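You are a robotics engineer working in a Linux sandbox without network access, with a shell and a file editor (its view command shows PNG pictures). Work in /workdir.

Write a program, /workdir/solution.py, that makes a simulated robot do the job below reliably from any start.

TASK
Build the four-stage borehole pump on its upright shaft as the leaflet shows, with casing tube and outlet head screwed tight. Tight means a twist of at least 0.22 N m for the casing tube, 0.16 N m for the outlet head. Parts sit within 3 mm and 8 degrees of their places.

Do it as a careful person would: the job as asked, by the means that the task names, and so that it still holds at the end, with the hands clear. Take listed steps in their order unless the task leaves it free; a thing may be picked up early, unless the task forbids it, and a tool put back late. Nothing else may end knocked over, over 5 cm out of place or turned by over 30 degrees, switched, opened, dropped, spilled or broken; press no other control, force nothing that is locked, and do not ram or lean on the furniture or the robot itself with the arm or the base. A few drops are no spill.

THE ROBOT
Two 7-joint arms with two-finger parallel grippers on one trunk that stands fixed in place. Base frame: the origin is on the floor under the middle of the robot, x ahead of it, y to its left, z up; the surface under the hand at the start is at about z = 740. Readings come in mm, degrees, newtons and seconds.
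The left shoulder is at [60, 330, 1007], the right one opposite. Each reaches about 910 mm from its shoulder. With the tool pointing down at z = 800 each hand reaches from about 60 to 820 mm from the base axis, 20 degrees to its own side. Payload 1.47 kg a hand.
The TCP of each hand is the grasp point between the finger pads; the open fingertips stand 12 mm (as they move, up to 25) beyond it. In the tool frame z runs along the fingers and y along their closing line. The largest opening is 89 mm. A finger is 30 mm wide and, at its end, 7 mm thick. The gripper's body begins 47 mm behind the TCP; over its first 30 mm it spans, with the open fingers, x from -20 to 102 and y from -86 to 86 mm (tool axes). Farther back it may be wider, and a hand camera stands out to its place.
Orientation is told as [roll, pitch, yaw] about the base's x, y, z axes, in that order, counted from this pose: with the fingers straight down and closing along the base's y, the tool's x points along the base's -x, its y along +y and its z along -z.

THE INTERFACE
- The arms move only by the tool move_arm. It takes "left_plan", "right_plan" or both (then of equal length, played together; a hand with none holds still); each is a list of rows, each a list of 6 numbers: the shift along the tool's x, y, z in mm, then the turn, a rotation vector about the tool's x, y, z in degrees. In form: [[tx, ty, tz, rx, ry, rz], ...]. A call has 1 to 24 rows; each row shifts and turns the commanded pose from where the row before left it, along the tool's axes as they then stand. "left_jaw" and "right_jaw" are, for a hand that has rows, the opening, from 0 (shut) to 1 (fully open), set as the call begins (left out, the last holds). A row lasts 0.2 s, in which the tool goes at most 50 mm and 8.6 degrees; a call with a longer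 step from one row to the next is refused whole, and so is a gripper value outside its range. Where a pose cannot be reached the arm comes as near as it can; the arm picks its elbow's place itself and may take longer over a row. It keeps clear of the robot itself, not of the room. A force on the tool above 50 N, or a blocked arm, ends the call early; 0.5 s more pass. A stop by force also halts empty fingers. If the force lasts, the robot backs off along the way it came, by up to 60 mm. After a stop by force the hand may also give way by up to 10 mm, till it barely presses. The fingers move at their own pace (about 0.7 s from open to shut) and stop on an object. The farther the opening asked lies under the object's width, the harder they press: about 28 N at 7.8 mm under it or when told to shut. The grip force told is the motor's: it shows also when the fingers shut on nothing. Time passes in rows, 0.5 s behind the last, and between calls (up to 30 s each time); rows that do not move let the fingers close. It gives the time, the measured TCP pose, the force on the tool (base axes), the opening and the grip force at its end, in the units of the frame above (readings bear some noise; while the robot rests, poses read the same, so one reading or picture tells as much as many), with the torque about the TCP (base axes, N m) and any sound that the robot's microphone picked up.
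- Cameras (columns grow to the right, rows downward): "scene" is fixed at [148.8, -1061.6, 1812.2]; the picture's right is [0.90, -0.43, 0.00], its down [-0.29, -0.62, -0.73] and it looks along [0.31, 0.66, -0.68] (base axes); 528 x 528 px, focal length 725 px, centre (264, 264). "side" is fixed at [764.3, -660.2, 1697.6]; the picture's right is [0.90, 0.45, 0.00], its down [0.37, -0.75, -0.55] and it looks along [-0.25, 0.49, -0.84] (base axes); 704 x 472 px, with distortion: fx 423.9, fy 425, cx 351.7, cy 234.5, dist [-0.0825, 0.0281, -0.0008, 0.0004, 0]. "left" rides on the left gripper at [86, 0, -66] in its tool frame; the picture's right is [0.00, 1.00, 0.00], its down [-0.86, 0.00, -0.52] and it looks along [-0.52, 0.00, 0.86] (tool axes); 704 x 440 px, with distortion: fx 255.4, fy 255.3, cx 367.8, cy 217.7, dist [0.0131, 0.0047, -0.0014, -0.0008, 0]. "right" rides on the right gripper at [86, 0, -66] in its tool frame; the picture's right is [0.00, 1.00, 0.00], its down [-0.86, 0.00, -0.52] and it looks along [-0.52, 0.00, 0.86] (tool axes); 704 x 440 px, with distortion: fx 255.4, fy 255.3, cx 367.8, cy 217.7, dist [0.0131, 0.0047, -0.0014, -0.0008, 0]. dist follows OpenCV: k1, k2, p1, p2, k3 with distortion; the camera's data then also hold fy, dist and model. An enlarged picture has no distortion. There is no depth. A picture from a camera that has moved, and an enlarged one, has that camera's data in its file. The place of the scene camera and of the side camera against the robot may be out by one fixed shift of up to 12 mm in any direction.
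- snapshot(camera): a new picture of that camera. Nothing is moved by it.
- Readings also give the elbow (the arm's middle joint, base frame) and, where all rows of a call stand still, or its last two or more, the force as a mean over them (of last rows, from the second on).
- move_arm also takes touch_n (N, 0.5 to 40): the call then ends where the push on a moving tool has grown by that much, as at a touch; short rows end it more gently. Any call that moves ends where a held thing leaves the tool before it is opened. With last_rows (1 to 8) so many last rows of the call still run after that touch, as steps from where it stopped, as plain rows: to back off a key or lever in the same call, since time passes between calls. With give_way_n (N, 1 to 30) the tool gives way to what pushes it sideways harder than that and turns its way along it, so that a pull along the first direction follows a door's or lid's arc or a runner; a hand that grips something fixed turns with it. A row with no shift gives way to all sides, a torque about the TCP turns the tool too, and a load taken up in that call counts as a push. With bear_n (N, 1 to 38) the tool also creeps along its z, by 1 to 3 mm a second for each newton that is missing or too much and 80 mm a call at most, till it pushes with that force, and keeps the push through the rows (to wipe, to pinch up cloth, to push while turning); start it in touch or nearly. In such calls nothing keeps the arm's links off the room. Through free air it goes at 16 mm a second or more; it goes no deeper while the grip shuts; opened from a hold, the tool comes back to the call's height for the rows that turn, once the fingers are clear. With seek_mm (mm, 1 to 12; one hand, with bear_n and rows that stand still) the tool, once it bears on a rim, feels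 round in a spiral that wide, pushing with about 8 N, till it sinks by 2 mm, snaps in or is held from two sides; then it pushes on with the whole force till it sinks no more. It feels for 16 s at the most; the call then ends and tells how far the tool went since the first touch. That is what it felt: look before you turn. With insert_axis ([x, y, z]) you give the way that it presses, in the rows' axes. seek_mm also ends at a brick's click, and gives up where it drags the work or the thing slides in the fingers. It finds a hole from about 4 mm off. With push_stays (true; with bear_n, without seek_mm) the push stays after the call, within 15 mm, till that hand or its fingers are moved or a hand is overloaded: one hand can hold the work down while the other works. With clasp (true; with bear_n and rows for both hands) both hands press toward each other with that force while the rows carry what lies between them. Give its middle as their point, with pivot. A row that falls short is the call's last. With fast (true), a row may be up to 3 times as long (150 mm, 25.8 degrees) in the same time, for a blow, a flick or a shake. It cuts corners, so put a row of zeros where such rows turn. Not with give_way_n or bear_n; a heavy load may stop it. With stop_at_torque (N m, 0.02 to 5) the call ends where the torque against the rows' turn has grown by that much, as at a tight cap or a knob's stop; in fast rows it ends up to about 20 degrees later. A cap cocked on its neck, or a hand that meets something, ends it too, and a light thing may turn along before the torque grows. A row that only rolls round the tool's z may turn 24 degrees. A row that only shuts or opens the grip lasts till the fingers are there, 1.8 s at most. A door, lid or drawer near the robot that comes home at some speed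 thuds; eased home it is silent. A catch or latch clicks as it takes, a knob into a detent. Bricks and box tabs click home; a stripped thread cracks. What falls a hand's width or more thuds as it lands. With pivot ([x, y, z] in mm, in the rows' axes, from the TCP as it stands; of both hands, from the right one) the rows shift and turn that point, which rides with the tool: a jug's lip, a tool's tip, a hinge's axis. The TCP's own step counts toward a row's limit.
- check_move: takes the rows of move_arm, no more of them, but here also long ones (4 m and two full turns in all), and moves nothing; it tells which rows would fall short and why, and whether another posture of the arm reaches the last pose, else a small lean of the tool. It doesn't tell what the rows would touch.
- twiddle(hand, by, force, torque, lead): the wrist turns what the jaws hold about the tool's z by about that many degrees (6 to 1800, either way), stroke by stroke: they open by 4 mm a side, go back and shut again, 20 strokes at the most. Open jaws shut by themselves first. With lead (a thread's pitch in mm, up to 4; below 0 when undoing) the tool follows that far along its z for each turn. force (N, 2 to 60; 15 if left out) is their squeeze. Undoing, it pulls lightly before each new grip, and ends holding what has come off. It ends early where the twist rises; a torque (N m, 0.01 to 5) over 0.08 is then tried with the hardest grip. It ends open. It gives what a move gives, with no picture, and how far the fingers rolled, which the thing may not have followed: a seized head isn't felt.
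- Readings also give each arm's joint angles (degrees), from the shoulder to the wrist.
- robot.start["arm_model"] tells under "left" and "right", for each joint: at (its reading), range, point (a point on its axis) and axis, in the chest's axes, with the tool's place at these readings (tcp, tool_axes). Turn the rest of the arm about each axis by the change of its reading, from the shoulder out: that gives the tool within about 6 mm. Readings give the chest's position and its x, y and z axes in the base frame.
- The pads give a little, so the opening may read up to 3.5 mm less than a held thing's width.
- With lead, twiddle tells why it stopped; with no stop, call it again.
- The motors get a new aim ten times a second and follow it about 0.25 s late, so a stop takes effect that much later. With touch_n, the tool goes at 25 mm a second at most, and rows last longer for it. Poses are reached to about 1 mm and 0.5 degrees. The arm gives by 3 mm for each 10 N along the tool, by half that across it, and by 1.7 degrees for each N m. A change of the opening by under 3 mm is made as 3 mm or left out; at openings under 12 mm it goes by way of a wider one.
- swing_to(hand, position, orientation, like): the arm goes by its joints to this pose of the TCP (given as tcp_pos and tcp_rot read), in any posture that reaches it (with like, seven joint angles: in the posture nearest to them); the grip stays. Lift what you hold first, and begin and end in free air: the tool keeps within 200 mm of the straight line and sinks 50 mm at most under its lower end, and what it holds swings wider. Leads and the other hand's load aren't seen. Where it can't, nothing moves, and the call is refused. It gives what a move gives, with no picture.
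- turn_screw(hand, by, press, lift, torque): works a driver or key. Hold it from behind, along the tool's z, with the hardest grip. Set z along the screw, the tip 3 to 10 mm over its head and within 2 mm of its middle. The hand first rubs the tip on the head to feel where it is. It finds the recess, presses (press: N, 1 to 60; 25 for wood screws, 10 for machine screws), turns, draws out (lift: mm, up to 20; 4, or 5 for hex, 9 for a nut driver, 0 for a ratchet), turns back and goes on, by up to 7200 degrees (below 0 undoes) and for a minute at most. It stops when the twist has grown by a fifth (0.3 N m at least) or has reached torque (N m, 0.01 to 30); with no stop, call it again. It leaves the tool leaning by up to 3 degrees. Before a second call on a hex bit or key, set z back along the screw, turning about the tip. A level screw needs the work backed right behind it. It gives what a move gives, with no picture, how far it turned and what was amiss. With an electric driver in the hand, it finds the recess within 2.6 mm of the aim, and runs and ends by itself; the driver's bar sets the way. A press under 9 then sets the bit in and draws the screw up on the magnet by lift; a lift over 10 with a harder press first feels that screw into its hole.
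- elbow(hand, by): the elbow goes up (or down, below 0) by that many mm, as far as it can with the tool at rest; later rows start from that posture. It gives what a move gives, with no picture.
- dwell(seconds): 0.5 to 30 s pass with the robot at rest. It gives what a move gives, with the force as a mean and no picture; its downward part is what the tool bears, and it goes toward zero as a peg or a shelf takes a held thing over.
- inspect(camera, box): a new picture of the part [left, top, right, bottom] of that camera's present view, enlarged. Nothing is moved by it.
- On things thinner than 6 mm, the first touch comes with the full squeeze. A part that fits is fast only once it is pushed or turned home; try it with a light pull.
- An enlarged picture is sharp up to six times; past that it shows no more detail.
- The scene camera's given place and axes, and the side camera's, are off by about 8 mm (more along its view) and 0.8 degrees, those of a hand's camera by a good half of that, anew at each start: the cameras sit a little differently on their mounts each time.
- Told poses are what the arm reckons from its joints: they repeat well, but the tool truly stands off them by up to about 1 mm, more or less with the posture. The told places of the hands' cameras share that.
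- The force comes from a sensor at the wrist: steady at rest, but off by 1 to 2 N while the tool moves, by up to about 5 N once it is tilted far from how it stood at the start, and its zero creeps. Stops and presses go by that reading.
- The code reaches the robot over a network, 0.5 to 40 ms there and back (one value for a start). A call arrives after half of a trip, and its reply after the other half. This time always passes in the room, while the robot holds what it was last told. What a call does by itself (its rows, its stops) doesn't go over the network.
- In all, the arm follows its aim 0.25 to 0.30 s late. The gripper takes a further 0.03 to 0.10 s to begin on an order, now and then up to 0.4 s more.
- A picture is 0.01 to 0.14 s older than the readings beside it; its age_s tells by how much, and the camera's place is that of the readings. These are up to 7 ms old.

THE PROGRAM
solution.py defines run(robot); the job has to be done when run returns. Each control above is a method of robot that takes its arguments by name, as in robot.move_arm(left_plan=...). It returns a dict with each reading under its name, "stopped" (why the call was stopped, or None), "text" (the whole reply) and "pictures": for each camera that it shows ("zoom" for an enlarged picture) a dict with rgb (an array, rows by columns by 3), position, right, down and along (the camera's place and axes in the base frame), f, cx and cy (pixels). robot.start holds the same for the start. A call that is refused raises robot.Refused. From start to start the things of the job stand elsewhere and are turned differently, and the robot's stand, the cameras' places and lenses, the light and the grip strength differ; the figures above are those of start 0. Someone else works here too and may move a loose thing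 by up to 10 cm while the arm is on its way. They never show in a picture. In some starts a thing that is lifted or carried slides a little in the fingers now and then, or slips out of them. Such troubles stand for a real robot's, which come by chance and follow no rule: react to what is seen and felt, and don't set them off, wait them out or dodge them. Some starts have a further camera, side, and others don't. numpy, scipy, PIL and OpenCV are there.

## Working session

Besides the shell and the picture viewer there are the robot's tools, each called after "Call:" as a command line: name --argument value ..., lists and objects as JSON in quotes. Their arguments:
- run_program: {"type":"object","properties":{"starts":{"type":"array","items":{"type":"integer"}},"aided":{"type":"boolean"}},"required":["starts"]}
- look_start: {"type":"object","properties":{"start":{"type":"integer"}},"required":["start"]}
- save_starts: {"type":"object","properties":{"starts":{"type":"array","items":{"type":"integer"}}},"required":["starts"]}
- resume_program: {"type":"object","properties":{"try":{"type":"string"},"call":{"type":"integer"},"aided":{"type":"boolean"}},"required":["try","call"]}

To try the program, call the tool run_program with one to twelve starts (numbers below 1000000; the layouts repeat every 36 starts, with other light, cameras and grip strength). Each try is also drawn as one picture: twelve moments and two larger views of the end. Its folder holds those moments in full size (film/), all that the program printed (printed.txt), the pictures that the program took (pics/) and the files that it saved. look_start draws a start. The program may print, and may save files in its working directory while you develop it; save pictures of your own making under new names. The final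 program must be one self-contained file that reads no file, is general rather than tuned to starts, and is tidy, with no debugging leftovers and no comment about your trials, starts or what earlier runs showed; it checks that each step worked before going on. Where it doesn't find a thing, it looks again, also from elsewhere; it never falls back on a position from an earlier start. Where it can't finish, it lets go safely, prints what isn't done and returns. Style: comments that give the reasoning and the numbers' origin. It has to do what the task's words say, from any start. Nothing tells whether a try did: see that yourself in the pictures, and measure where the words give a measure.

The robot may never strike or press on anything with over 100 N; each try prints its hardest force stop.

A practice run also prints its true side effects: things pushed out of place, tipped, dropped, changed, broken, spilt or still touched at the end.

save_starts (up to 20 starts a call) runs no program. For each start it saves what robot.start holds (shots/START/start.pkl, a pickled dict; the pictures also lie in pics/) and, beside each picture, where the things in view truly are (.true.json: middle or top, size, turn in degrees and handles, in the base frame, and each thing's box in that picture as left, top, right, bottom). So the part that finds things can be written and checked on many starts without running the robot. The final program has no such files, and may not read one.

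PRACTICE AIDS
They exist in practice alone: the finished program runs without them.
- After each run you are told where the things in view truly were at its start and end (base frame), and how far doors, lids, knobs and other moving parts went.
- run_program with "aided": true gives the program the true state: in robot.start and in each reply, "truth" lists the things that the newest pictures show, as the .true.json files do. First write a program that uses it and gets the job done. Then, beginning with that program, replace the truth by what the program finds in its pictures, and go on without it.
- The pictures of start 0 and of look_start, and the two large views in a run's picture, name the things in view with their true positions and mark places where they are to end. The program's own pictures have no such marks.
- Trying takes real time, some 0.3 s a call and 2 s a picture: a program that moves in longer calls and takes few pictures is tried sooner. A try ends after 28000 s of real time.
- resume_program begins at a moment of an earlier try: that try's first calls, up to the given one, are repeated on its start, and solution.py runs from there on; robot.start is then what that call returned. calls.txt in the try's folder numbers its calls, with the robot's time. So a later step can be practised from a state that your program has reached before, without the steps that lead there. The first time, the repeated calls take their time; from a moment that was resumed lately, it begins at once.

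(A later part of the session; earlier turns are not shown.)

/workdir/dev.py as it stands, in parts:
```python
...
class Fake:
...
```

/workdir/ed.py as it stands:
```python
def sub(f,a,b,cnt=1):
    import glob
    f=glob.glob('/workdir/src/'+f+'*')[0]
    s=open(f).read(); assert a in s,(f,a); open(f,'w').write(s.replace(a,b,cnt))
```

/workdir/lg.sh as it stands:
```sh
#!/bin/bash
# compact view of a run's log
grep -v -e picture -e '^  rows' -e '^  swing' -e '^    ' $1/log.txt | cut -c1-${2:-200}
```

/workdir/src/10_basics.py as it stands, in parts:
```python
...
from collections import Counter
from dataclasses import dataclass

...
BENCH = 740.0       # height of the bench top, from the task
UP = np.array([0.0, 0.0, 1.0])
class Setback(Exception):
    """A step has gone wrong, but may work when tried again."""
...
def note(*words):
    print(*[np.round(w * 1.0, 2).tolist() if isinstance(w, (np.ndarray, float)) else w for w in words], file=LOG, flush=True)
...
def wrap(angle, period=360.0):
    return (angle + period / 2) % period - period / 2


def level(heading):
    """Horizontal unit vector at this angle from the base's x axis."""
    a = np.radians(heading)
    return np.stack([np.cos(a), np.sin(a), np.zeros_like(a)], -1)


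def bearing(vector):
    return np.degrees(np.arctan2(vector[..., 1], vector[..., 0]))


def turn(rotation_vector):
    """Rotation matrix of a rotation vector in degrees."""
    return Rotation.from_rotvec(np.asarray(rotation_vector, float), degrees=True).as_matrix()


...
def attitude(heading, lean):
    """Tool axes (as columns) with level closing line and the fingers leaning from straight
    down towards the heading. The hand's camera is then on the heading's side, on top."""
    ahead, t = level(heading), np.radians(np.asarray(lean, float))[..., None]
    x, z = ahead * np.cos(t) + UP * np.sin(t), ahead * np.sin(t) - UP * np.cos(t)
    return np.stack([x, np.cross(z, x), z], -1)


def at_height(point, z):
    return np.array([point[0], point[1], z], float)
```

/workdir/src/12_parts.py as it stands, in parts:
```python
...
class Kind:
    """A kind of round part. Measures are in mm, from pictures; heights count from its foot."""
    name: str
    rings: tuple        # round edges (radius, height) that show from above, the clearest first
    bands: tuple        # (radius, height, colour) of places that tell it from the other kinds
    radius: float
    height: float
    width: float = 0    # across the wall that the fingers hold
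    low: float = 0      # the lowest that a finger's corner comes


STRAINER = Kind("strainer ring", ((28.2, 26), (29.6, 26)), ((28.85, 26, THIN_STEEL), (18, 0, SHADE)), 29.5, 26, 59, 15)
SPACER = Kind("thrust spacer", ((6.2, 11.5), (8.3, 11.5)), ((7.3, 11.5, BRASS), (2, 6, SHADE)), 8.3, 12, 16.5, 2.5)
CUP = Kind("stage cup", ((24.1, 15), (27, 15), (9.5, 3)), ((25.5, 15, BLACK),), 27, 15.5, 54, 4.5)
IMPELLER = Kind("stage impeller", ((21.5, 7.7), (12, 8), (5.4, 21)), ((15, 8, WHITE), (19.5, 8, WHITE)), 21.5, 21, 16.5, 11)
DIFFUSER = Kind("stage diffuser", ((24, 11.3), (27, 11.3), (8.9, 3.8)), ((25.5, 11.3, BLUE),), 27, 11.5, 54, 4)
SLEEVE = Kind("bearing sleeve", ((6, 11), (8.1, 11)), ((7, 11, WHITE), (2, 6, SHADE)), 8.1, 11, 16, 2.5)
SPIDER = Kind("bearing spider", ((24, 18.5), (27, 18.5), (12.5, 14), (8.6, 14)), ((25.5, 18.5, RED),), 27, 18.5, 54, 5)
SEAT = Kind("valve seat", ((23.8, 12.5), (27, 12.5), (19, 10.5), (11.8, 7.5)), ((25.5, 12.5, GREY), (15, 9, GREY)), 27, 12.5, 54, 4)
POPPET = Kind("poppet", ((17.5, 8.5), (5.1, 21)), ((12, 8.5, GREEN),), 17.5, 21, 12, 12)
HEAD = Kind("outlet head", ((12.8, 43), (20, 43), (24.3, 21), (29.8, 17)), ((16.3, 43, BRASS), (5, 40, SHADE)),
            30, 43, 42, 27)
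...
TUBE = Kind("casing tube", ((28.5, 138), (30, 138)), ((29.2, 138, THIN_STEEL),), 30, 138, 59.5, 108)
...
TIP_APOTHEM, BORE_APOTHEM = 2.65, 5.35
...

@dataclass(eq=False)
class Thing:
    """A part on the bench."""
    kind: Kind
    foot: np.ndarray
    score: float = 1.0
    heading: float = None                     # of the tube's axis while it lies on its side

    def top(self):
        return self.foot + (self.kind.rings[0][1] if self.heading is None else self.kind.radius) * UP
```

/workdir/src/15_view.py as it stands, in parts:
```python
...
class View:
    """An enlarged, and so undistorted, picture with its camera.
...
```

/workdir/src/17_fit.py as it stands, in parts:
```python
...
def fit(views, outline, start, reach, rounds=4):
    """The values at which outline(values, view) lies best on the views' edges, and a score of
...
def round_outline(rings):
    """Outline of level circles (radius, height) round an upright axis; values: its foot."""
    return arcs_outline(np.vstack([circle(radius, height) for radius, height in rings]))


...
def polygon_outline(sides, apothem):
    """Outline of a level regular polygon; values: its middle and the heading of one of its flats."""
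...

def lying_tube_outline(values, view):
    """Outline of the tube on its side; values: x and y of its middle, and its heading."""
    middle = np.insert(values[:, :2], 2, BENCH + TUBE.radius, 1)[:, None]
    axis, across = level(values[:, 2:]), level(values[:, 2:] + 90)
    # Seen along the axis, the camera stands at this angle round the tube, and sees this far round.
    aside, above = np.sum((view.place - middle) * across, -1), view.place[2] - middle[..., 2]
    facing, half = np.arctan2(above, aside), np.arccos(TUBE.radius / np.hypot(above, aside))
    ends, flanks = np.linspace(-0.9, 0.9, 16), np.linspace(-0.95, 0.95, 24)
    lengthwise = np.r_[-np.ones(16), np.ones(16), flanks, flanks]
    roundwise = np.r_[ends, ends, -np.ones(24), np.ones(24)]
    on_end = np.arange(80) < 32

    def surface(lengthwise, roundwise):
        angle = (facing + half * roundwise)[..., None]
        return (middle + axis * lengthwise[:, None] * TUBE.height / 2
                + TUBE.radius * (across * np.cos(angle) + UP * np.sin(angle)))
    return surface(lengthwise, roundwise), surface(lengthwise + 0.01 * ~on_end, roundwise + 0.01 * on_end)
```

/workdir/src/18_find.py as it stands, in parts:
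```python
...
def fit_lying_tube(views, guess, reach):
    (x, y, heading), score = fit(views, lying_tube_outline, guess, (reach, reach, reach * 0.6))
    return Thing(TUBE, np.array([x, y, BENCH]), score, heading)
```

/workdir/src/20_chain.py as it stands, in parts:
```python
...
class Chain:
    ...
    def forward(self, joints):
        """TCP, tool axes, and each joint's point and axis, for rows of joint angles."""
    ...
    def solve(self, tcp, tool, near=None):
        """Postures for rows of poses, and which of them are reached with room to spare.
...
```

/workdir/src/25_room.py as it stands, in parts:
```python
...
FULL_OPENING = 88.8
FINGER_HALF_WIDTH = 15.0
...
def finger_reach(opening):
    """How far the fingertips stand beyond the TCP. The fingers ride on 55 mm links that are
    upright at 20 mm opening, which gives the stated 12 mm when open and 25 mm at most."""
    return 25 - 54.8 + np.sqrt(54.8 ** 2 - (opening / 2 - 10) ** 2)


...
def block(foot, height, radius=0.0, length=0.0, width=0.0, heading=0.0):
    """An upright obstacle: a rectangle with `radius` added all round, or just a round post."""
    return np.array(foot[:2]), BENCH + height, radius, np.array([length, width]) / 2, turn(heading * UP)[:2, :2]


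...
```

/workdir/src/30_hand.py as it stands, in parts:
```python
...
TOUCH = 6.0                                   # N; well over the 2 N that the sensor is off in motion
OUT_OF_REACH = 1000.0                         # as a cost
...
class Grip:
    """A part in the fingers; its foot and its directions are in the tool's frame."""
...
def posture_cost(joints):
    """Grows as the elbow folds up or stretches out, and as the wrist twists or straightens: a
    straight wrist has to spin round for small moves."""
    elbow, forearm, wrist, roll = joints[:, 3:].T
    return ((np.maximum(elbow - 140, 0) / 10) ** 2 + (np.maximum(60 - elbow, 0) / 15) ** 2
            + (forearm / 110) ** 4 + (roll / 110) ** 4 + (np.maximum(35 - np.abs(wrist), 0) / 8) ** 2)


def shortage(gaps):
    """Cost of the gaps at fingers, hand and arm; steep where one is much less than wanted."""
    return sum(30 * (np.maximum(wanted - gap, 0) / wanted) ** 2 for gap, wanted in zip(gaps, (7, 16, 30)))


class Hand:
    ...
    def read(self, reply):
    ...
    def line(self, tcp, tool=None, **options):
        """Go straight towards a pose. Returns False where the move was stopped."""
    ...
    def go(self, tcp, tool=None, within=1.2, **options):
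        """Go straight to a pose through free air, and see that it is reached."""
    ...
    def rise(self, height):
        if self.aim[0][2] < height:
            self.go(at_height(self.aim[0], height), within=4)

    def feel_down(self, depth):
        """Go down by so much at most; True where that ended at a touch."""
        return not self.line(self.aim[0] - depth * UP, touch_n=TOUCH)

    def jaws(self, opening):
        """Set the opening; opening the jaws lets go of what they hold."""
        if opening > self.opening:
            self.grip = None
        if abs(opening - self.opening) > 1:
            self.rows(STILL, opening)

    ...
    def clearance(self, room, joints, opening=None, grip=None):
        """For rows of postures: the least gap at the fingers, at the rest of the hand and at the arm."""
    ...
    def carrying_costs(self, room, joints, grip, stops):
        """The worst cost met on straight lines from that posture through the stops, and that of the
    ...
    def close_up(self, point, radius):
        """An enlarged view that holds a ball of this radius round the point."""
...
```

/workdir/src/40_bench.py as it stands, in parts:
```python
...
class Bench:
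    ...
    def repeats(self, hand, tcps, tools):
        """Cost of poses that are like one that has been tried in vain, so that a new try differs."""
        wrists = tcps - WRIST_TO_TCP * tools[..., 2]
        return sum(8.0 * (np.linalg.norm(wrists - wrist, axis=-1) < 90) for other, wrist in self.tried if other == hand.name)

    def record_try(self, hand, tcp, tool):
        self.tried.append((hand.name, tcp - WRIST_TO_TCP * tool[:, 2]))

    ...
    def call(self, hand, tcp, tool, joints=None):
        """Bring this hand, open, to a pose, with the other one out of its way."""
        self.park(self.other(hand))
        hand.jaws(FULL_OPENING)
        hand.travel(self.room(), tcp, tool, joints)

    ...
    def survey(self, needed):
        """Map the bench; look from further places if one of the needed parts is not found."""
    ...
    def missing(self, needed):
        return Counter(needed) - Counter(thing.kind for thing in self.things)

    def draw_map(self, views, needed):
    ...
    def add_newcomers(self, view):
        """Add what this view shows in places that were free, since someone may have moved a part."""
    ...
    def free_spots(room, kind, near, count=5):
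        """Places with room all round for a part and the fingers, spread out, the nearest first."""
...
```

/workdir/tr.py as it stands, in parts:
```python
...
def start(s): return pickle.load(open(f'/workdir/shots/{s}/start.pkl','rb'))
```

```bash
cd /workdir; for d in 036_start9 037_start9 038_start9 039_start3 039_start7 040_start2 040_start7; do echo "== $d"; sed -n '/^def which/,$p' runs/$d/solution.py | tail -n +3 | head -60; ./lg.sh runs/$d 150 | grep -v -e '^  located' -e '^  held' | tail -12; done
```

```text
== 036_start9
  EVENT 819.2 [419.9, -173.9, 1011.3] stopped in row 5 (left hand): the held thing left the tool; the commanded pose is now the measured one []
LOST left [419.9, -173.9, 1011.3] 0.0
SETBACK fit the casing tube it slipped out of the fingers
MAP [564.0, -60.9, 740.0] (array([828.3 , -33.23, 740.  ]), np.float64(-0.5)) []
TAKE casing tube [420.0, -181.97, 740.0] left heading -7.5 lean 44.0 75.5 0.95
  shut 59.3
  carry 20.0 1.26
  rim [0.3, -1.09, 0.0] 0.78
  axis left [2.81, -2.07, 0.0] 29.63 0.34
SETBACK fit the casing tube the pump's axis does not show
SET DOWN casing tube 24.83 [440.0, -200.0, 740.0] 205.0
  stood [0.91, -0.49, -0.06]
== 037_start9
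MAP [564.0, -60.9, 740.0] (array([830., -32., 740.]), np.float64(0.0)) ['outlet head']
MAP [564.0, -60.9, 740.0] (array([830., -32., 740.]), np.float64(0.0)) ['outlet head']
  axis left [0.89, 1.48, 0.0] 29.63 0.26
SETBACK fit the outlet head the pump's axis does not show
MAP [564.0, -60.9, 740.0] (array([828.28, -33.23, 740.  ]), np.float64(-0.5)) ['outlet head']
MAP [564.0, -60.9, 740.0] (array([828.28, -33.23, 740.  ]), np.float64(-0.5)) ['outlet head']
  axis left [1.15, 1.04, 0.0] 29.63 0.25
SETBACK fit the outlet head the pump's axis does not show
MAP [564.0, -60.9, 740.0] (array([830., -32., 740.]), np.float64(0.0)) ['outlet head']
MAP [564.0, -60.9, 740.0] (array([830., -32., 740.]), np.float64(0.0)) ['outlet head']
  axis left [1.22, 0.74, 0.0] 29.63 0.24
SETBACK fit the outlet head the pump's axis does not show
== 038_start9
TAKE outlet head [698.95, -465.86, 740.0] right heading 45.0 lean 44.0 58 1.0
  shut 41.6
  carry 20.0 1.38
  axis right [0.37, 0.37, 0.0] 29.63 0.66
  down True 0.43 [0.42, 0.45, 179.03]
PUT outlet head 178.6 0.43
  placed [0.22, 0.26, 0.0] 0.79 0.0
CHECKPOINT 20 442
  twiddle right 445 822.2 720.0 tcp [564.7, -60.2, 967.2] err [0.7, 0.7, -2.4] j [21, 20, 9, 91, -3, 69, 1] F [0.4, -0.3, 0.0] w 63.2  
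  twiddle right 446 858.2 342.0 tcp [564.6, -59.9, 966.1] err [-0.1, 0.3, -1.1] j [19, 20, 11, 91, -5, 69, -3] F [0.1, -0.1, -0.1] w 63.7 the twist at
  EVENT 858.2 [564.6, -59.9, 966.1] the twist at the wrist rose to the torque asked for []
SCREWED outlet head 1062.0 the twist at the wrist rose to the torque asked for
== 039_start3
== 039_start7
== 040_start2

def run(robot):
    robot=Counting(robot)
    b=Builder(robot);bench=b.bench;h=b.hands[0]
    h.wood=np.array([150.,125,105])
    n=which(robot)
    x,y,up={7:(590.7,-324.1,212.5),2:(609,-305,-45.5),1:(551.8,-368.4,87.2)}[n];c=np.array([x,y,770.])
    for name,hd in (('top',up),('bottom',up+180)):
        end=c+68.5*level(hd)
        for lean,back,z in ((-10,10,52),(0,0,52)):
            tool=attitude(hd,lean)
            tcp=end-back*level(hd)+z*UP
            try:
                bench.call(h,at_height(tcp,1000),tool)
                h.line(tcp,touch_n=6)
                print(name,np.round(h.tcp-tcp,1),robot.n)
                h.close_up(end,36);h.close_up(end-25*UP-8*level(hd),10)
                h.rise(1000)
            except Exception as e: print(e)
== 040_start7

def run(robot):
    robot=Counting(robot)
    b=Builder(robot);bench=b.bench;h=b.hands[0]
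    h.wood=np.array([150.,125,105])
    n=which(robot)
    x,y,up={7:(590.7,-324.1,212.5),2:(609,-305,-45.5),1:(551.8,-368.4,87.2)}[n];c=np.array([x,y,770.])
    for name,hd in (('top',up),('bottom',up+180)):
        end=c+68.5*level(hd)
        for lean,back,z in ((-10,10,52),(0,0,52)):
            tool=attitude(hd,lean)
            tcp=end-back*level(hd)+z*UP
            try:
                bench.call(h,at_height(tcp,1000),tool)
                h.line(tcp,touch_n=6)
                print(name,np.round(h.tcp-tcp,1),robot.n)
                h.close_up(end,36);h.close_up(end-25*UP-8*level(hd),10)
                h.rise(1000)
            except Exception as e: print(e)
```

```bash
cd /workdir; for d in runs/02[5-9]* runs/03* runs/041*; do [ -f $d/log.txt ] && awk -v d=$d '/^TAKE/{t=$0} /^  shut/{n=0} /^  rows/{n++} /^LOST/{print d, substr(t,1,60), "|", $0, "rows since shut", n}' $d/log.txt; done; grep -h "^  held" runs/03[01]*/log.txt | awk '{gsub(/[\[\],]/,""); if ($2^2+$3^2+$4^2>4) print}' | head -30; python - <<'E'
from dev import *
f=Fake(0);print(np.array(f.start['arm_model']['right']['range']))
E
```

```text
runs/030_start1 TAKE stage diffuser [691.22, -25.46, 740.0] left heading -90 | LOST left [692.8, -19.2, 912.8] 0.0 left_elbow: [305.0, 292.0, 1172.1] rows since shut 1
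runs/031_start4 TAKE valve seat [802.31, 308.81, 740.0] left heading 52.5 le | LOST left [675.8, 161.9, 952.1] 0.0 rows since shut 2
runs/031_start9 TAKE outlet head [699.13, -465.61, 740.0] right heading 45.0 | LOST right [693.7, -470.6, 910.8] 0.0 rows since shut 1
runs/036_start9 TAKE casing tube [580.06, -328.69, 740.0] left heading -68.5 | LOST left [567.2, -294.9, 979.7] 0.0 rows since shut 1
runs/036_start9 TAKE casing tube [419.56, -180.99, 740.0] left heading 255.0 | LOST left [419.9, -173.9, 1011.3] 0.0 rows since shut 1
runs/041_start5 TAKE stage cup [352.0, -19.8, 740.0] left heading 30.0 lean  | LOST left [345.4, -23.0, 948.0] 0.0 rows since shut 1
  held 2.12 0.49 -1.67 0.92
  held 1.33 -1.88 -0.44 0.7
  held 2.42 0.84 -0.56 0.69
  held -0.35 0.3 -6.33 0.82
  held -0.15 0.49 6.89 0.68
  held -0.69 0.44 -1.89 0.73
  held -0.35 1.88 -1.89 0.73
  held -0.99 1.68 1.89 0.72
  held -0.54 2.62 0.89 0.91
  held -0.74 2.52 1.22 0.77
  held -0.4 2.07 1.22 0.68
  held -1.48 -1.33 -1.0 0.88
  held 0.99 -2.12 -0.22 0.71
  held -0.74 -1.68 -2.0 0.61
  held -0.1 0.3 -6.56 0.9
[[-175.  175.]
 [-116.  118.]
 [-175.  175.]
 [  -3.  181.]
 [-175.  175.]
 [ -95.  178.]
 [-175.  175.]]
```

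```bash
cd /workdir; for s in 2 9 4; do echo == $s; cat runs/031_start$s/printed.txt | head -20; done; ./lg.sh runs/031_start9 170 | sed -n '/CHECKPOINT 18/,$p' | head -60
```

```text
== 2
fit the bearing sleeve: the fingers have not closed on it
fit the outlet head: it is not in its place
fit the outlet head: the pump's axis does not show
fit the outlet head: the pump's axis does not show
fit the outlet head: the pump's axis does not show
fit the outlet head: the pump's axis does not show
Not done: fit the outlet head
== 9
fit the stage cup: it is not where it was
fit the casing tube: it is not where it was
fit the outlet head: it slipped out of the fingers
fit the outlet head: it is not in its place
fit the outlet head: the pump's axis does not show
fit the outlet head: the pump's axis does not show
fit the outlet head: the pump's axis does not show
Not done: fit the outlet head
== 4
fit the valve seat: it slipped out of the fingers
fit the valve seat: it is not where it was
fit the valve seat: it is not where it was
fit the valve seat: it is not where it was
fit the valve seat: it is not where it was
Not done: fit the valve seat, fit the poppet, fit the casing tube, fit the outlet head
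CHECKPOINT 18 375
TAKE casing tube [728.57, -251.25, 740.0] right heading 0.87 lean 45.0 79.5 7.17
  located [0.37, 0.67, 0.0] 0.67 True
  located [-0.69, -0.79, 0.0] 0.56 True
  shut 59.5
SET DOWN casing tube 6.08 [480.0, -300.0, 740.0] 205.0
  stood [-0.1, 0.46, 5.16]
TAKE casing tube [479.9, -299.54, 740.0] left heading 255.0 lean 44.0 75.5 0.35
  located [-8.89, -4.0, 0.0] 0.04 False
SETBACK fit the casing tube it is not where it was
MAP [564.0, -60.9, 740.0] (array([830., -32., 740.]), np.float64(0.0)) []
TAKE casing tube [444.77, -300.96, 740.0] right heading 82.5 lean 44.0 75.5 2.27
  located [-0.67, -0.37, 0.0] 0.97 True
  located [-0.15, 0.79, 0.0] 0.76 True
  shut 59.5
  carry -10.0 1.82
  held [-0.3, 0.35, -1.11] 0.77
  rim [0.49, -0.99, 0.0] 0.76
  axis right [1.56, 0.04, 0.0] 29.63 0.79
  down True 6.42 [-0.97, 0.49, 58.02]
  held [-0.1, 0.3, -6.56] 0.9
  rim [-4.44, -5.38, 0.0] 0.38
PUT casing tube 51.6 -0.14
  placed [-0.93, 0.3, 0.0] 0.97 0.97
CHECKPOINT 19 437
  twiddle right 440 707.1 720.0 tcp [565.1, -59.6, 914.9] err [1.1, 1.3, -2.7] j [47, 24, -22, 96, 10, 62, 166] F [0.0, -0.4, -0.3] w 74.1  
  twiddle right 441 751.1 352.0 tcp [564.6, -60.5, 913.4] err [-0.5, -0.9, -1.5] j [21, 22, 9, 97, -3, 61, -5] F [0.3, -0.3, -0.6] w 74.1 the twist at the wrist rose to t
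  EVENT 751.1 [564.6, -60.5, 913.4] the twist at the wrist rose to the torque asked for []
SCREWED casing tube 1072.0 the twist at the wrist rose to the torque asked for
CHECKPOINT 19 443
TAKE outlet head [699.13, -465.61, 740.0] right heading 45.0 lean 44.0 58 1.0
  located [0.15, -0.67, 0.0] 0.84 True
  located [0.0, 0.84, 0.0] 0.77 True
  shut 41.6
  EVENT 769.0 [693.7, -470.6, 910.8] stopped in row 4 (right hand): the held thing left the tool; the commanded pose is now the measured one []
LOST right [693.7, -470.6, 910.8] 0.0
SETBACK fit the outlet head it slipped out of the fingers
MAP [564.0, -60.9, 740.0] (array([830., -32., 740.]), np.float64(0.0)) []
TAKE outlet head [704.82, -474.17, 740.0] right heading -75.0 lean 44.0 58 0.99
  located [0.22, 0.15, 0.0] 0.84 True
  located [0.1, -0.54, 0.0] 0.75 True
  shut 41.6
  carry 60.0 1.29
  held [-1.38, -0.3, -1.0] 0.69
  axis right [0.33, 0.15, 0.0] 29.63 0.67
  down True -4.1 [0.48, -0.21, 174.5]
  held [0.25, 0.2, -1.33] 0.7
PUT outlet head 178.6 -4.1
  pressed outlet head True -4.25
SETBACK fit the outlet head it is not in its place
MAP [564.0, -60.9, 740.0] (array([830., -32., 740.]), np.float64(0.0)) ['outlet head']
MAP [564.0, -60.9, 740.0] (array([830., -32., 740.]), np.float64(0.0)) ['outlet head']
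  axis left [1.33, 0.74, 0.0] 29.63 0.25
SETBACK fit the outlet head the pump's axis does not show
MAP [564.0, -60.9, 740.0] (array([830., -32., 740.]), np.float64(0.0)) ['outlet head']
MAP [564.0, -60.9, 740.0] (array([830., -32., 740.]), np.float64(0.0)) ['outlet head']
  axis left [1.59, 1.74, 0.0] 29.63 0.25
SETBACK fit the outlet head the pump's axis does not show
MAP [564.0, -60.9, 740.0] (array([830., -32., 740.]), np.float64(0.0)) ['outlet head']
MAP [564.0, -60.9, 740.0] (array([830., -32., 740.]), np.float64(0.0)) ['outlet head']
```

```bash
cd /workdir; python --version; grep -h "ignored" runs/03[01]*/log.txt runs/041*/log.txt | awk '{print $2,$3,$NF}' | sort | uniq -c | sort -rn | head -20; ls runs/041_start11/pics | tail -30; ls runs/041_start6/pics | tail -5; grep DROP runs/041_start{5,6,11}/log.txt | awk '$NF!~/^0\.[0-9]*\)/' | cut -c1-170 | grep -E "1[78][0-9]\.|, (8|9)[0-9]\.[0-9], " | head -20
```

```text
Python 3.13.15
      4 pump base 0.89
      1 pump base 0.93
      1 pump base 0.87
      1 pump base 0.85
      1 pump base 0.84
      1 pump base 0.83
      1 pump base 0.82
      1 pump base 0.81
      1 pump base 0.73
378_zoom.json
378_zoom.png
382_zoom.json
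382_zoom.png
385_zoom.json
385_zoom.png
403_zoom.json
403_zoom.png
405_zoom.json
405_zoom.png
407_zoom.json
407_zoom.png
409_zoom.json
409_zoom.png
411_zoom.json
411_zoom.png
413_zoom.json
413_zoom.png
416_zoom.json
416_zoom.png
419_zoom.json
419_zoom.png
421_zoom.json
421_zoom.png
423_zoom.json
423_zoom.png
425_zoom.json
425_zoom.png
427_zoom.json
427_zoom.png
370_zoom.png
390_zoom.json
390_zoom.png
394_zoom.json
394_zoom.png
runs/041_start5/log.txt:DROP bearing sleeve 0 92 [700.0, 300.0, 740.0] ([807.0, 403.0, 745.0], 0, -172.0)
runs/041_start5/log.txt:DROP stage impeller 0 178 [500.0, -180.0, 740.0] ([513.0, -252.0, 750.0], 0, -144.0)
runs/041_start5/log.txt:DROP stage cup 10 288 [700.0, 440.0, 740.0] ([695.0, 395.0, 748.0], 0, -171.0)
runs/041_start11/log.txt:DROP thrust spacer 10 85 [600.0, 180.0, 740.0] ([651.0, 91.0, 754.0], 90, 3.0)
runs/041_start11/log.txt:DROP stage impeller 0 270 [700.0, -120.0, 740.0] ([718.0, -163.0, 750.0], 0, -173.0)
```

```bash
cd /workdir; cp -r src src_v1; python - <<'E'
from ed import sub
# ---- parts
sub('12','''    low: float = 0      # the lowest that a finger's corner comes
''','''    low: float = 0      # the lowest that a finger's corner comes
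    spigot: float = 0   # length of its narrower foot, which nests in the part below
    underside: tuple = ()       # round edges that show when it is upside down, where they differ
''')
sub('12','''27, 15.5, 54, 4.5)''','''27, 15.5, 54, 4.5, 2.8)''')
sub('12','''27, 11.5, 54, 4)''','''27, 11.5, 54, 4, 2.8)''')
sub('12','''27, 18.5, 54, 5)''','''27, 18.5, 54, 5, 2.8)''')
sub('12','''27, 12.5, 54, 4)''','''27, 12.5, 54, 4, 2.8)''')
s=open('src/12_parts.py').read()
s=s[:s.index('@dataclass(eq=False)')]+'''@dataclass(eq=False)
class Thing:
    """A part on the bench."""
    kind: Kind
    foot: np.ndarray                          # the point under its middle
    axis: np.ndarray = field(default_factory=UP.copy)     # the way that its own top faces
    score: float = 1.0
    sure: bool = False                        # whether it is known which end of the axis is the top

    def upright(self):
        return self.axis[2] > 0.5

    def lies(self):
        return abs(self.axis[2]) < 0.5

    def height(self):
        return 2 * self.kind.radius if self.lies() else self.kind.height

    def middle(self):
        return self.foot + self.height() / 2 * UP

    def rings(self):
        return self.kind.rings if self.upright() or not self.kind.underside else self.kind.underside

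    def focus(self):
        """The point at which a picture of it is aimed."""
        return self.middle() if self.lies() else self.foot + self.rings()[0][1] * UP
'''
open('src/12_parts.py','w').write(s)
sub('10','from dataclasses import dataclass','from dataclasses import dataclass, field')

# ---- outline
s=open('src/17_fit.py').read()
s=s[:s.index('def lying_tube_outline')]+'''def lying_outline(kind):
    """Outline of a part on its side; values: the point under its middle, and its axis's heading."""
    length = kind.height - kind.spigot
    count = int(np.clip(16 * length / (np.pi * kind.radius), 3, 24))      # points on a flank
    ends, flanks = np.linspace(-0.9, 0.9, 16), np.linspace(-0.9, 0.9, count)
    lengthwise = np.r_[-np.ones(16), np.ones(16), flanks, flanks]
    roundwise = np.r_[ends, ends, -np.ones(count), np.ones(count)]
    on_end = np.arange(len(lengthwise)) < 32

    def outline(values, view):
        middle = values[:, None, :3] + kind.radius * UP
        axis, across = level(values[:, 3:]), level(values[:, 3:] + 90)
        # Seen along the axis, the camera stands at this angle round the part, and sees this far round.
        aside, above = np.sum((view.place - middle) * across, -1), view.place[2] - middle[..., 2]
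        facing, half = np.arctan2(above, aside), np.arccos(np.minimum(kind.radius / np.hypot(above, aside), 1))

        def surface(lengthwise, roundwise):
            angle = (facing + half * roundwise)[..., None]
            return (middle + axis * lengthwise[:, None] * length / 2
                    + kind.radius * (across * np.cos(angle) + UP * np.sin(angle)))
        return surface(lengthwise, roundwise), surface(lengthwise + 0.01 * ~on_end, roundwise + 0.01 * on_end)
    return outline
'''
open('src/17_fit.py','w').write(s)
E
grep -n "heading is\|\.heading\|Thing(\|\.top()" src/*.py | grep -v "bench.top\|self.top"
```

```text
src/18_find.py:46:    return Thing(kind, foot, np.mean(scores[-2:]))
src/18_find.py:145:    return Thing(TUBE, np.array([x, y, BENCH]), score, heading)
src/40_bench.py:44:            if thing.heading is None:
src/40_bench.py:47:                blocks.append(block(thing.foot, 2 * kind.radius, 0, kind.height, 2 * kind.radius, thing.heading))
src/40_bench.py:125:        for t in self.things: note("   ", t.kind.name, t.foot, t.score, t.heading)
src/50_parts.py:63:    if thing.heading is not None:
src/50_parts.py:71:    for hand, heading, (lean, ahead) in itertools.product(bench.hands, thing.heading + np.array([0, 180]), LYING_HOLDS):
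src/50_parts.py:113:    if thing.heading is None:
src/50_parts.py:117:        seen = fit_lying_tube([view], (*thing.foot[:2], thing.heading), reach)
src/50_parts.py:138:        view = hand.close_up(thing.top(), 110)
src/50_parts.py:146:    view = hand.close_up(thing.top(), kind.radius + 10 if thing.heading is None else 100)
src/50_parts.py:187:    thing = Thing(kind, at_height(hand.foot(), BENCH))
src/55_stack.py:83:            return [grasp for thing in bench.things if thing.kind is kind and thing.heading is None
src/55_stack.py:123:        view = hand.close_up(Thing(kind, expected).top(), kind.radius + 10)
src/55_stack.py:180:        place = Thing(kind, self.bench.axis + height * UP)
```

```bash
cd /workdir; cat > src/50_parts.py <<'E'


# ------------------------------------------------------------ planning a grasp

# With the fingers leaning by 44 degrees, the shaft passes in front of the palm, so that a part can
# be carried all the way home, and the hand's camera stands almost straight above the part.
LEAN = 44.0
FITTING_LEANS = LEAN, 40, 50
HEADROOM = 20.0                               # under a part as it is carried over the pump


@dataclass(frozen=True)
class Hold:
    """A way to take a part that is to be turned about the fingers' closing line."""
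    lean: float         # of the fingers as they take it
    end_lean: float     # and as they let it go
    pad: tuple          # the point of the pads that takes it: its x, and how far behind the tips
    place: float = 0    # on the part's axis: ahead of its middle if it lies, else above its foot


# The tube is held as near its middle as the palm allows, so that it does not droop.
TUBE_UP = [Hold(lean, end_lean, (0, 12), ahead) for lean, end_lean, ahead
           in ((-22, 68, 15), (-12, 78, 15), (0, 90, 18), (30, -60, -15), (40, -50, -26))]
TUBE_DOWN = [Hold(lean, lean - 90, (0, 12), height) for lean, height in ((78, 84), (68, 84), (60, 90))]
RING_UP = [Hold(-30, 60, (-12, 2)), Hold(60, -30, (12, 2))]
# Beyond these leans the hand meets the bench. They take the part past its tipping point.
RING_OVER = [Hold(62, -43, (-15, 2.3), 4)]
BUSH_UP = [Hold(0, 60, (-11, 3))]


@dataclass
class Grasp:
    cost: float
    thing: Thing = None
    hand: Hand = None
    tool: np.ndarray = None
    offset: np.ndarray = None                 # of the TCP from the thing's foot
    opening: float = None
    joints: np.ndarray = None
    grip: Grip = None


def cheapest(grasps):
    return min(grasps, key=lambda grasp: grasp.cost, default=Grasp(OUT_OF_REACH))


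def judge_poses(bench, room, hand, thing, offsets, tools, opening):
    """Costs of taking a thing from these poses, with the postures there and high above."""
    joints, reached = hand.chain.solve(thing.foot + offsets, tools)
    raised, also = hand.chain.solve(at_height(thing.foot, BENCH + bench.top() + HEADROOM) + offsets, tools, joints)
    gaps = hand.clearance(room, joints, opening)
    costs = np.max([posture_cost(joints + share * (raised - joints)) for share in (0, 0.5, 1)], 0)
    costs += shortage(gaps) + shortage(hand.clearance(room, raised, FULL_OPENING))
    costs += bench.repeats(hand, thing.foot + offsets, tools)
    costs[~reached | ~also | (np.min(gaps, 0) < 0)] = OUT_OF_REACH
    return costs, joints, raised


def upright_grasps(bench, thing, leans=FITTING_LEANS, lows=(0,), pump=True):
    """For each hand and opening, the best way to take an upright part with one of these leans.
    The fingers go as low as they may on that kind, or down to one of `lows` if that is higher."""
    kind, grasps = thing.kind, []
    ways = np.meshgrid(np.arange(-180.0, 180, 7.5), leans, np.unique(np.maximum(lows, kind.low)))
    headings, leans, lows = (values.ravel() for values in ways)
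    # The pads' lowest corners take it a little behind its middle, where their edges have risen
    # by 1.8 mm at most; higher up on a part they have no such room.
    tools = attitude(headings, leans)
    behind = np.where(lows > kind.low, 0, 1.8 / np.tan(np.radians(np.maximum(leans, 22))))
    offsets = np.outer(lows, UP) - behind[:, None] * level(headings) - tools @ [-FINGER_HALF_WIDTH, 0, finger_reach(kind.width)]
    for hand, play in itertools.product(bench.hands, (16, 9)):
        room = bench.room(hand, without=thing, pump=pump)
        costs, joints, _ = judge_poses(bench, room, hand, thing, offsets, tools, kind.width + play)
        costs += np.abs(leans - LEAN) / 8 + (16 - play) / 3 + lows - kind.low
        i = costs.argmin()
        grip = Grip(kind, -offsets[i] @ tools[i], UP @ tools[i])
        grasps.append(Grasp(costs[i], thing, hand, tools[i], offsets[i], kind.width + play, joints[i], grip))
    return grasps


def moving_grasps(bench, thing):
    """Ways to take a part that is only to be set down again. The fingers may then lean less, and
    may stay above the pump's plate."""
    if thing.upright():
        return upright_grasps(bench, thing, (LEAN, 31, 20, 12, 4), (0, PLATE_HEIGHT + 1.5))
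    if thing.kind is TUBE:
        return turning_grasps(bench, thing, TUBE_UP if thing.lies() else TUBE_DOWN)
    return turning_grasps(bench, thing, BUSH_UP if thing.kind.radius < 10 else RING_UP if thing.lies() else RING_OVER)


def turning_grasps(bench, thing, holds):
    """Ways to take a part by these holds, each with the cost of then setting it down turned."""
    kind, grasps, opening = thing.kind, [], thing.kind.width + 16
    headings = bearing(thing.axis) + np.array([0, 180]) if thing.lies() else np.arange(-180.0, 180, 15)
    for hand, hold in itertools.product(bench.hands, holds):
        room = bench.room(hand, without=thing)
        tools = attitude(headings, np.full(len(headings), hold.lean))
        points = kind.radius * UP + hold.place * level(headings) if thing.lies() else hold.place * UP
        offsets = points - tools @ [hold.pad[0], 0, finger_reach(kind.width) - hold.pad[1]]
        costs, joints, raised = judge_poses(bench, room, hand, thing, offsets, tools, opening)
        for i in np.argsort(costs)[:2]:
            if costs[i] >= OUT_OF_REACH:
                break
            axis, upward = thing.axis @ tools[i], UP @ attitude(0, hold.end_lean)
            if thing.lies() and axis @ upward < 0:
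                # Where its top is known, this stands it on its head, and it has to be turned again.
                axis, costs[i] = (axis, costs[i] + 40) if thing.sure else (-axis, costs[i])
            middle = (thing.middle() - thing.foot - offsets[i]) @ tools[i]
            grip = Grip(kind, middle - kind.height / 2 * axis, axis, upward)
            cost = costs[i] + setting_plan(bench, room, hand, raised[i], grip)[0]
            grasps.append(Grasp(cost, thing, hand, tools[i], offsets[i], opening, joints[i], grip))
    return grasps


def uprighted(tool, direction):
    """The tool's axes, turned by the least that makes this direction of the tool point up."""
    return Rotation.align_vectors([UP], [tool @ direction])[0].as_matrix() @ tool


def setting_plan(bench, room, hand, joints, grip):
    """The best way, from that posture, to set what the hand holds down on a free spot: its cost,
    the TCP at the touch, the height from which it comes down, and the tool's axes."""
    tcp, tool = (value[0] for value in hand.chain.forward(joints[None])[:2])
    tool = uprighted(tool, grip.axis if grip.upward is None else grip.upward)
    ways = itertools.product(bench.free_spots(room, grip.kind, tcp), (90.0, bench.top() + HEADROOM), range(-120, 121, 30))
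    spots, heights, turns = (np.array(column) for column in zip(*ways))
    spins = turn(np.outer(turns, UP))
    ends, tools = spots - spins @ grip.bottom(tool), spins @ tool
    costs = hand.carrying_costs(room, joints, grip, [(ends + np.outer(heights, UP), tools), (ends, tools)])
    costs += np.linalg.norm(ends - tcp, axis=1) / 300 + np.abs(turns) / 100
    best = costs.argmin()
    return costs[best], ends[best], heights[best], tools[best]


# ------------------------------------------------------ picking up, setting down

def locate(view, thing, reach):
    """Correct a thing's place by this view, which has to show it within `reach` of there."""
    if thing.lies():
        seen = fit_lying([view], thing.kind, thing.foot, bearing(thing.axis), reach)
        foot, score, there = seen.foot, seen.score, seen.score > 0.3
        note("  turned by", wrap(bearing(seen.axis) - bearing(thing.axis)))
    else:
        foot, score = fit([view], round_outline(thing.rings()), thing.foot, (reach, reach, 0))
        there = score > 0.5
    note("  located", foot - thing.foot, score, there)
    if not there:
        raise Setback("it is not where it was")
    thing.foot = foot


def approach(bench, grasp):
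    """Bring the hand high over a part and look at it. Returns whether all is as mapped."""
    hand, thing = grasp.hand, grasp.thing
    note("TAKE", thing.kind.name, thing.foot, thing.axis, hand.name, "heading", bearing(grasp.tool[:, 1]) + 90, "lean", np.degrees(np.arcsin(grasp.tool[2, 0])), grasp.opening, grasp.cost)
    above = at_height(thing.foot, BENCH + bench.top() + HEADROOM) + grasp.offset
    bench.record_try(hand, thing.foot + grasp.offset, grasp.tool)
    bench.call(hand, above, grasp.tool, hand.chain.solve(above, grasp.tool, grasp.joints)[0][0])
    view = hand.close_up(thing.focus(), 110)
    locate(view, thing, 6)
    return not bench.add_newcomers(view)


def pick_up(bench, grasp):
    """Take the part that the hand has approached, and lift it clear of all other things."""
    hand, thing, kind = grasp.hand, grasp.thing, grasp.thing.kind
    hand.go(thing.foot + grasp.offset + 75 * UP, within=4, opening=grasp.opening)
    if not thing.upright():
        # From lower down, the camera would see it at too flat an angle, or not at all.
        locate(hand.close_up(thing.focus(), max(kind.radius, kind.height / 2) + 25), thing, 4)
    # The last stretch is felt, from above the tallest loose thing.
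    if not hand.line(thing.foot + grasp.offset, touch_n=TOUCH):
        raise Setback("something is in the fingers' way")
    if thing.upright():
        view = hand.close_up(thing.focus(), kind.radius + 10)
        locate(view, thing, 4)
        if kind is IMPELLER:
            grasp.grip.flats = level(find_bore(view, thing.foot, 0, 30)) @ hand.tool
    if np.linalg.norm(thing.foot + grasp.offset - hand.tcp) > 1.2:
        hand.go(thing.foot + grasp.offset)
    grip_and_lift(bench, grasp)


def grip_and_lift(bench, grasp):
    hand, thing, kind = grasp.hand, grasp.thing, grasp.thing.kind
    hand.jaws(0)
    note("  shut", hand.opening)
    # The head is an octagon, which the jaws may meet across its corners.
    if not -2 < hand.opening - kind.width < (4.5 if kind is HEAD else 2):
        raise Setback("the fingers have not closed on it")
    # The jaws centre the part along their closing line.
    grasp.grip.foot += (thing.foot + grasp.offset - hand.tcp) @ hand.tool * [1, 0, 1]
    hand.grip = grasp.grip
    bench.things = [other for other in bench.things if other is not thing]
    hand.rise(BENCH + bench.top() + HEADROOM + grasp.offset[2])


def find_bore(view, foot, heading, reach):
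    """The heading of one of the flats in an impeller's bore."""
    start = *(foot + IMPELLER.height * UP), heading
    (*_, heading), score = fit([view], polygon_outline(6, BORE_APOTHEM), start, (1, 1, 0, reach))
    note("  bore", heading - start[3], score)
    if score < 0.35:
        raise Setback("its bore does not show")
    return heading


def set_down(bench, hand):
    """Set what the hand holds down on a free spot of the bench. Returns whether it is known to
    rest there as it was held, and has not been left to tip over."""
    grip = hand.grip
    cost, end, height, tool = setting_plan(bench, bench.room(hand), hand, hand.joints, grip)
    note("SET DOWN", grip.kind.name, cost, end + grip.bottom(tool), height, tool @ grip.axis)
    hand.go(end + height * UP, tool, within=4)
    hand.go(end + 70 * UP, within=4)
    if not hand.feel_down(85):
        raise Setback("it does not touch the bench")
    note("  stood", hand.bottom() - end - grip.bottom(tool))
    axis = hand.tool @ grip.axis
    rest = np.sign(axis[2]) * UP if abs(axis[2]) > 0.5 else level(bearing(axis))
    bench.things.append(Thing(grip.kind, at_height(hand.bottom(), BENCH), rest, sure=True))
    hand.jaws(FULL_OPENING)
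    hand.rise(end[2] + 90)
    return axis @ rest > np.cos(np.radians(5))
E
python - <<'E'
from ed import sub
sub('30','''    flats: np.ndarray = None                  # the way that one flat of an impeller's bore faces
''','''    upward: np.ndarray = None                 # what is to point up as it is set down, if not its axis
    flats: np.ndarray = None                  # the way that one flat of an impeller's bore faces

    def bottom(self, tool):
        """From the TCP to the point under the part's middle that is level with its lowest one."""
        axis, half = tool @ self.axis, self.kind.height / 2
        return tool @ self.foot + half * axis - (half * abs(axis[2]) + self.kind.radius * np.hypot(*axis[:2])) * UP
''')
sub('30','''        return self.tcp + self.tool @ self.grip.foot
''','''        return self.tcp + self.tool @ self.grip.foot

    def bottom(self):
        return self.tcp + self.grip.bottom(self.tool)
''')
sub('30','''        # The way should be 30 mm clear, or no tighter than its ends are.
        wanted = min(30.0, np.min(self.clearance(room, [self.joints, joints])) - 3)
''','''        here, there = np.min(self.clearance(room, [self.joints, joints]), 0)
        if there < 0:
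            raise Setback(f"the {self.name} hand has no room there")
        # The way should be 30 mm clear, or no tighter than its ends are.
        wanted = min(30.0, here - 3, there - 3)
''')
sub('12','''TIP_APOTHEM, BORE_APOTHEM = 2.65, 5.35
''','''TIP_APOTHEM, BORE_APOTHEM = 2.65, 5.35
PLATE_WIDTH, PLATE_HEIGHT = 120.0, 5.0
''')
sub('18','block(axis, 5, 0, 120, 120, diagonal + 45)','block(axis, PLATE_HEIGHT, 0, PLATE_WIDTH, PLATE_WIDTH, diagonal + 45)')
sub('18','return Thing(kind, foot, np.mean(scores[-2:]))','return Thing(kind, foot, score=np.mean(scores[-2:]))')
sub('18','''            rough, _ = fit(showing, lying_tube_outline, (*middle[:2], heading), (30, 30, 15), 1)
            tubes.append(fit_lying_tube(showing, rough, 10))''','''            rough, _ = fit(showing, lying_outline(TUBE), (*middle[:2], BENCH, heading), (30, 30, 0, 15), 1)
            tubes.append(fit_lying(showing, TUBE, rough[:3], rough[3], 10))''')
sub('18','''def fit_lying_tube(views, guess, reach):
    (x, y, heading), score = fit(views, lying_tube_outline, guess, (reach, reach, reach * 0.6))
    return Thing(TUBE, np.array([x, y, BENCH]), score, heading)''','''def fit_lying(views, kind, foot, heading, reach):
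    """A part on its side, within `reach` of there and turned so little that its outline stays as near."""
    swing = min(15, np.degrees(reach / np.hypot(kind.radius, kind.height / 2)))
    values, score = fit(views, lying_outline(kind), (*foot, heading), (reach, reach, 0, swing))
    return Thing(kind, values[:3], level(values[3]), score)''')
sub('40','''            if thing.heading is None:
                blocks.append(block(thing.foot, kind.height, kind.radius))
            else:
                blocks.append(block(thing.foot, 2 * kind.radius, 0, kind.height, 2 * kind.radius, thing.heading))
''','''            top = thing.foot[2] - BENCH + thing.height()
            if thing.lies():
                blocks.append(block(thing.foot, top, 0, kind.height, 2 * kind.radius, bearing(thing.axis)))
            else:
                blocks.append(block(thing.foot, top, kind.radius))
''')
sub('40','t.score, t.heading)','t.score, t.axis)')
sub('40','''        self.things = []                      # loose parts
''','''        self.needed = []                      # kinds of the parts that should be loose on it
        self.things = []                      # and those that are found
''')
sub('40','def survey(self, needed):','def survey(self):')
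sub('40','''                self.draw_map([View(picture, hand.mount, hand.wood) for hand in self.hands for picture in pictures[hand]],
                              needed)
                if self.axis is not None and not self.missing(needed):''','''                self.draw_map([View(picture, hand.mount, hand.wood) for hand in self.hands for picture in pictures[hand]])
                if self.axis is not None and not self.missing():''')
sub('40','''    def missing(self, needed):
        return Counter(needed)''','''    def missing(self):
        return Counter(self.needed)''')
sub('40','def draw_map(self, views, needed):','def draw_map(self, views):')
sub('40','set(needed))','set(self.needed))')
sub('40','self.missing(needed)','self.missing()',9)
sub('40','''        self.things = []
        for thing in found:''','''        known, self.things = [thing for thing in self.things if thing.sure], []
        for thing in found:''')
sub('40','''            self.things += [tube] if tube else []
''','''            self.things += [tube] if tube else []
        # Which end of a part is its top may not show, but is remembered. Nobody moves it over 10 cm.
        for old, thing in itertools.product(known, self.things):
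            along = old.axis @ thing.axis
            if old.kind is thing.kind and abs(along) > 0.7 and np.linalg.norm(old.foot - thing.foot) < (110 if old.kind is TUBE else 20):
                thing.axis, thing.sure = np.sign(along) * thing.axis, True
''')
E
```

```text
(no output)
```

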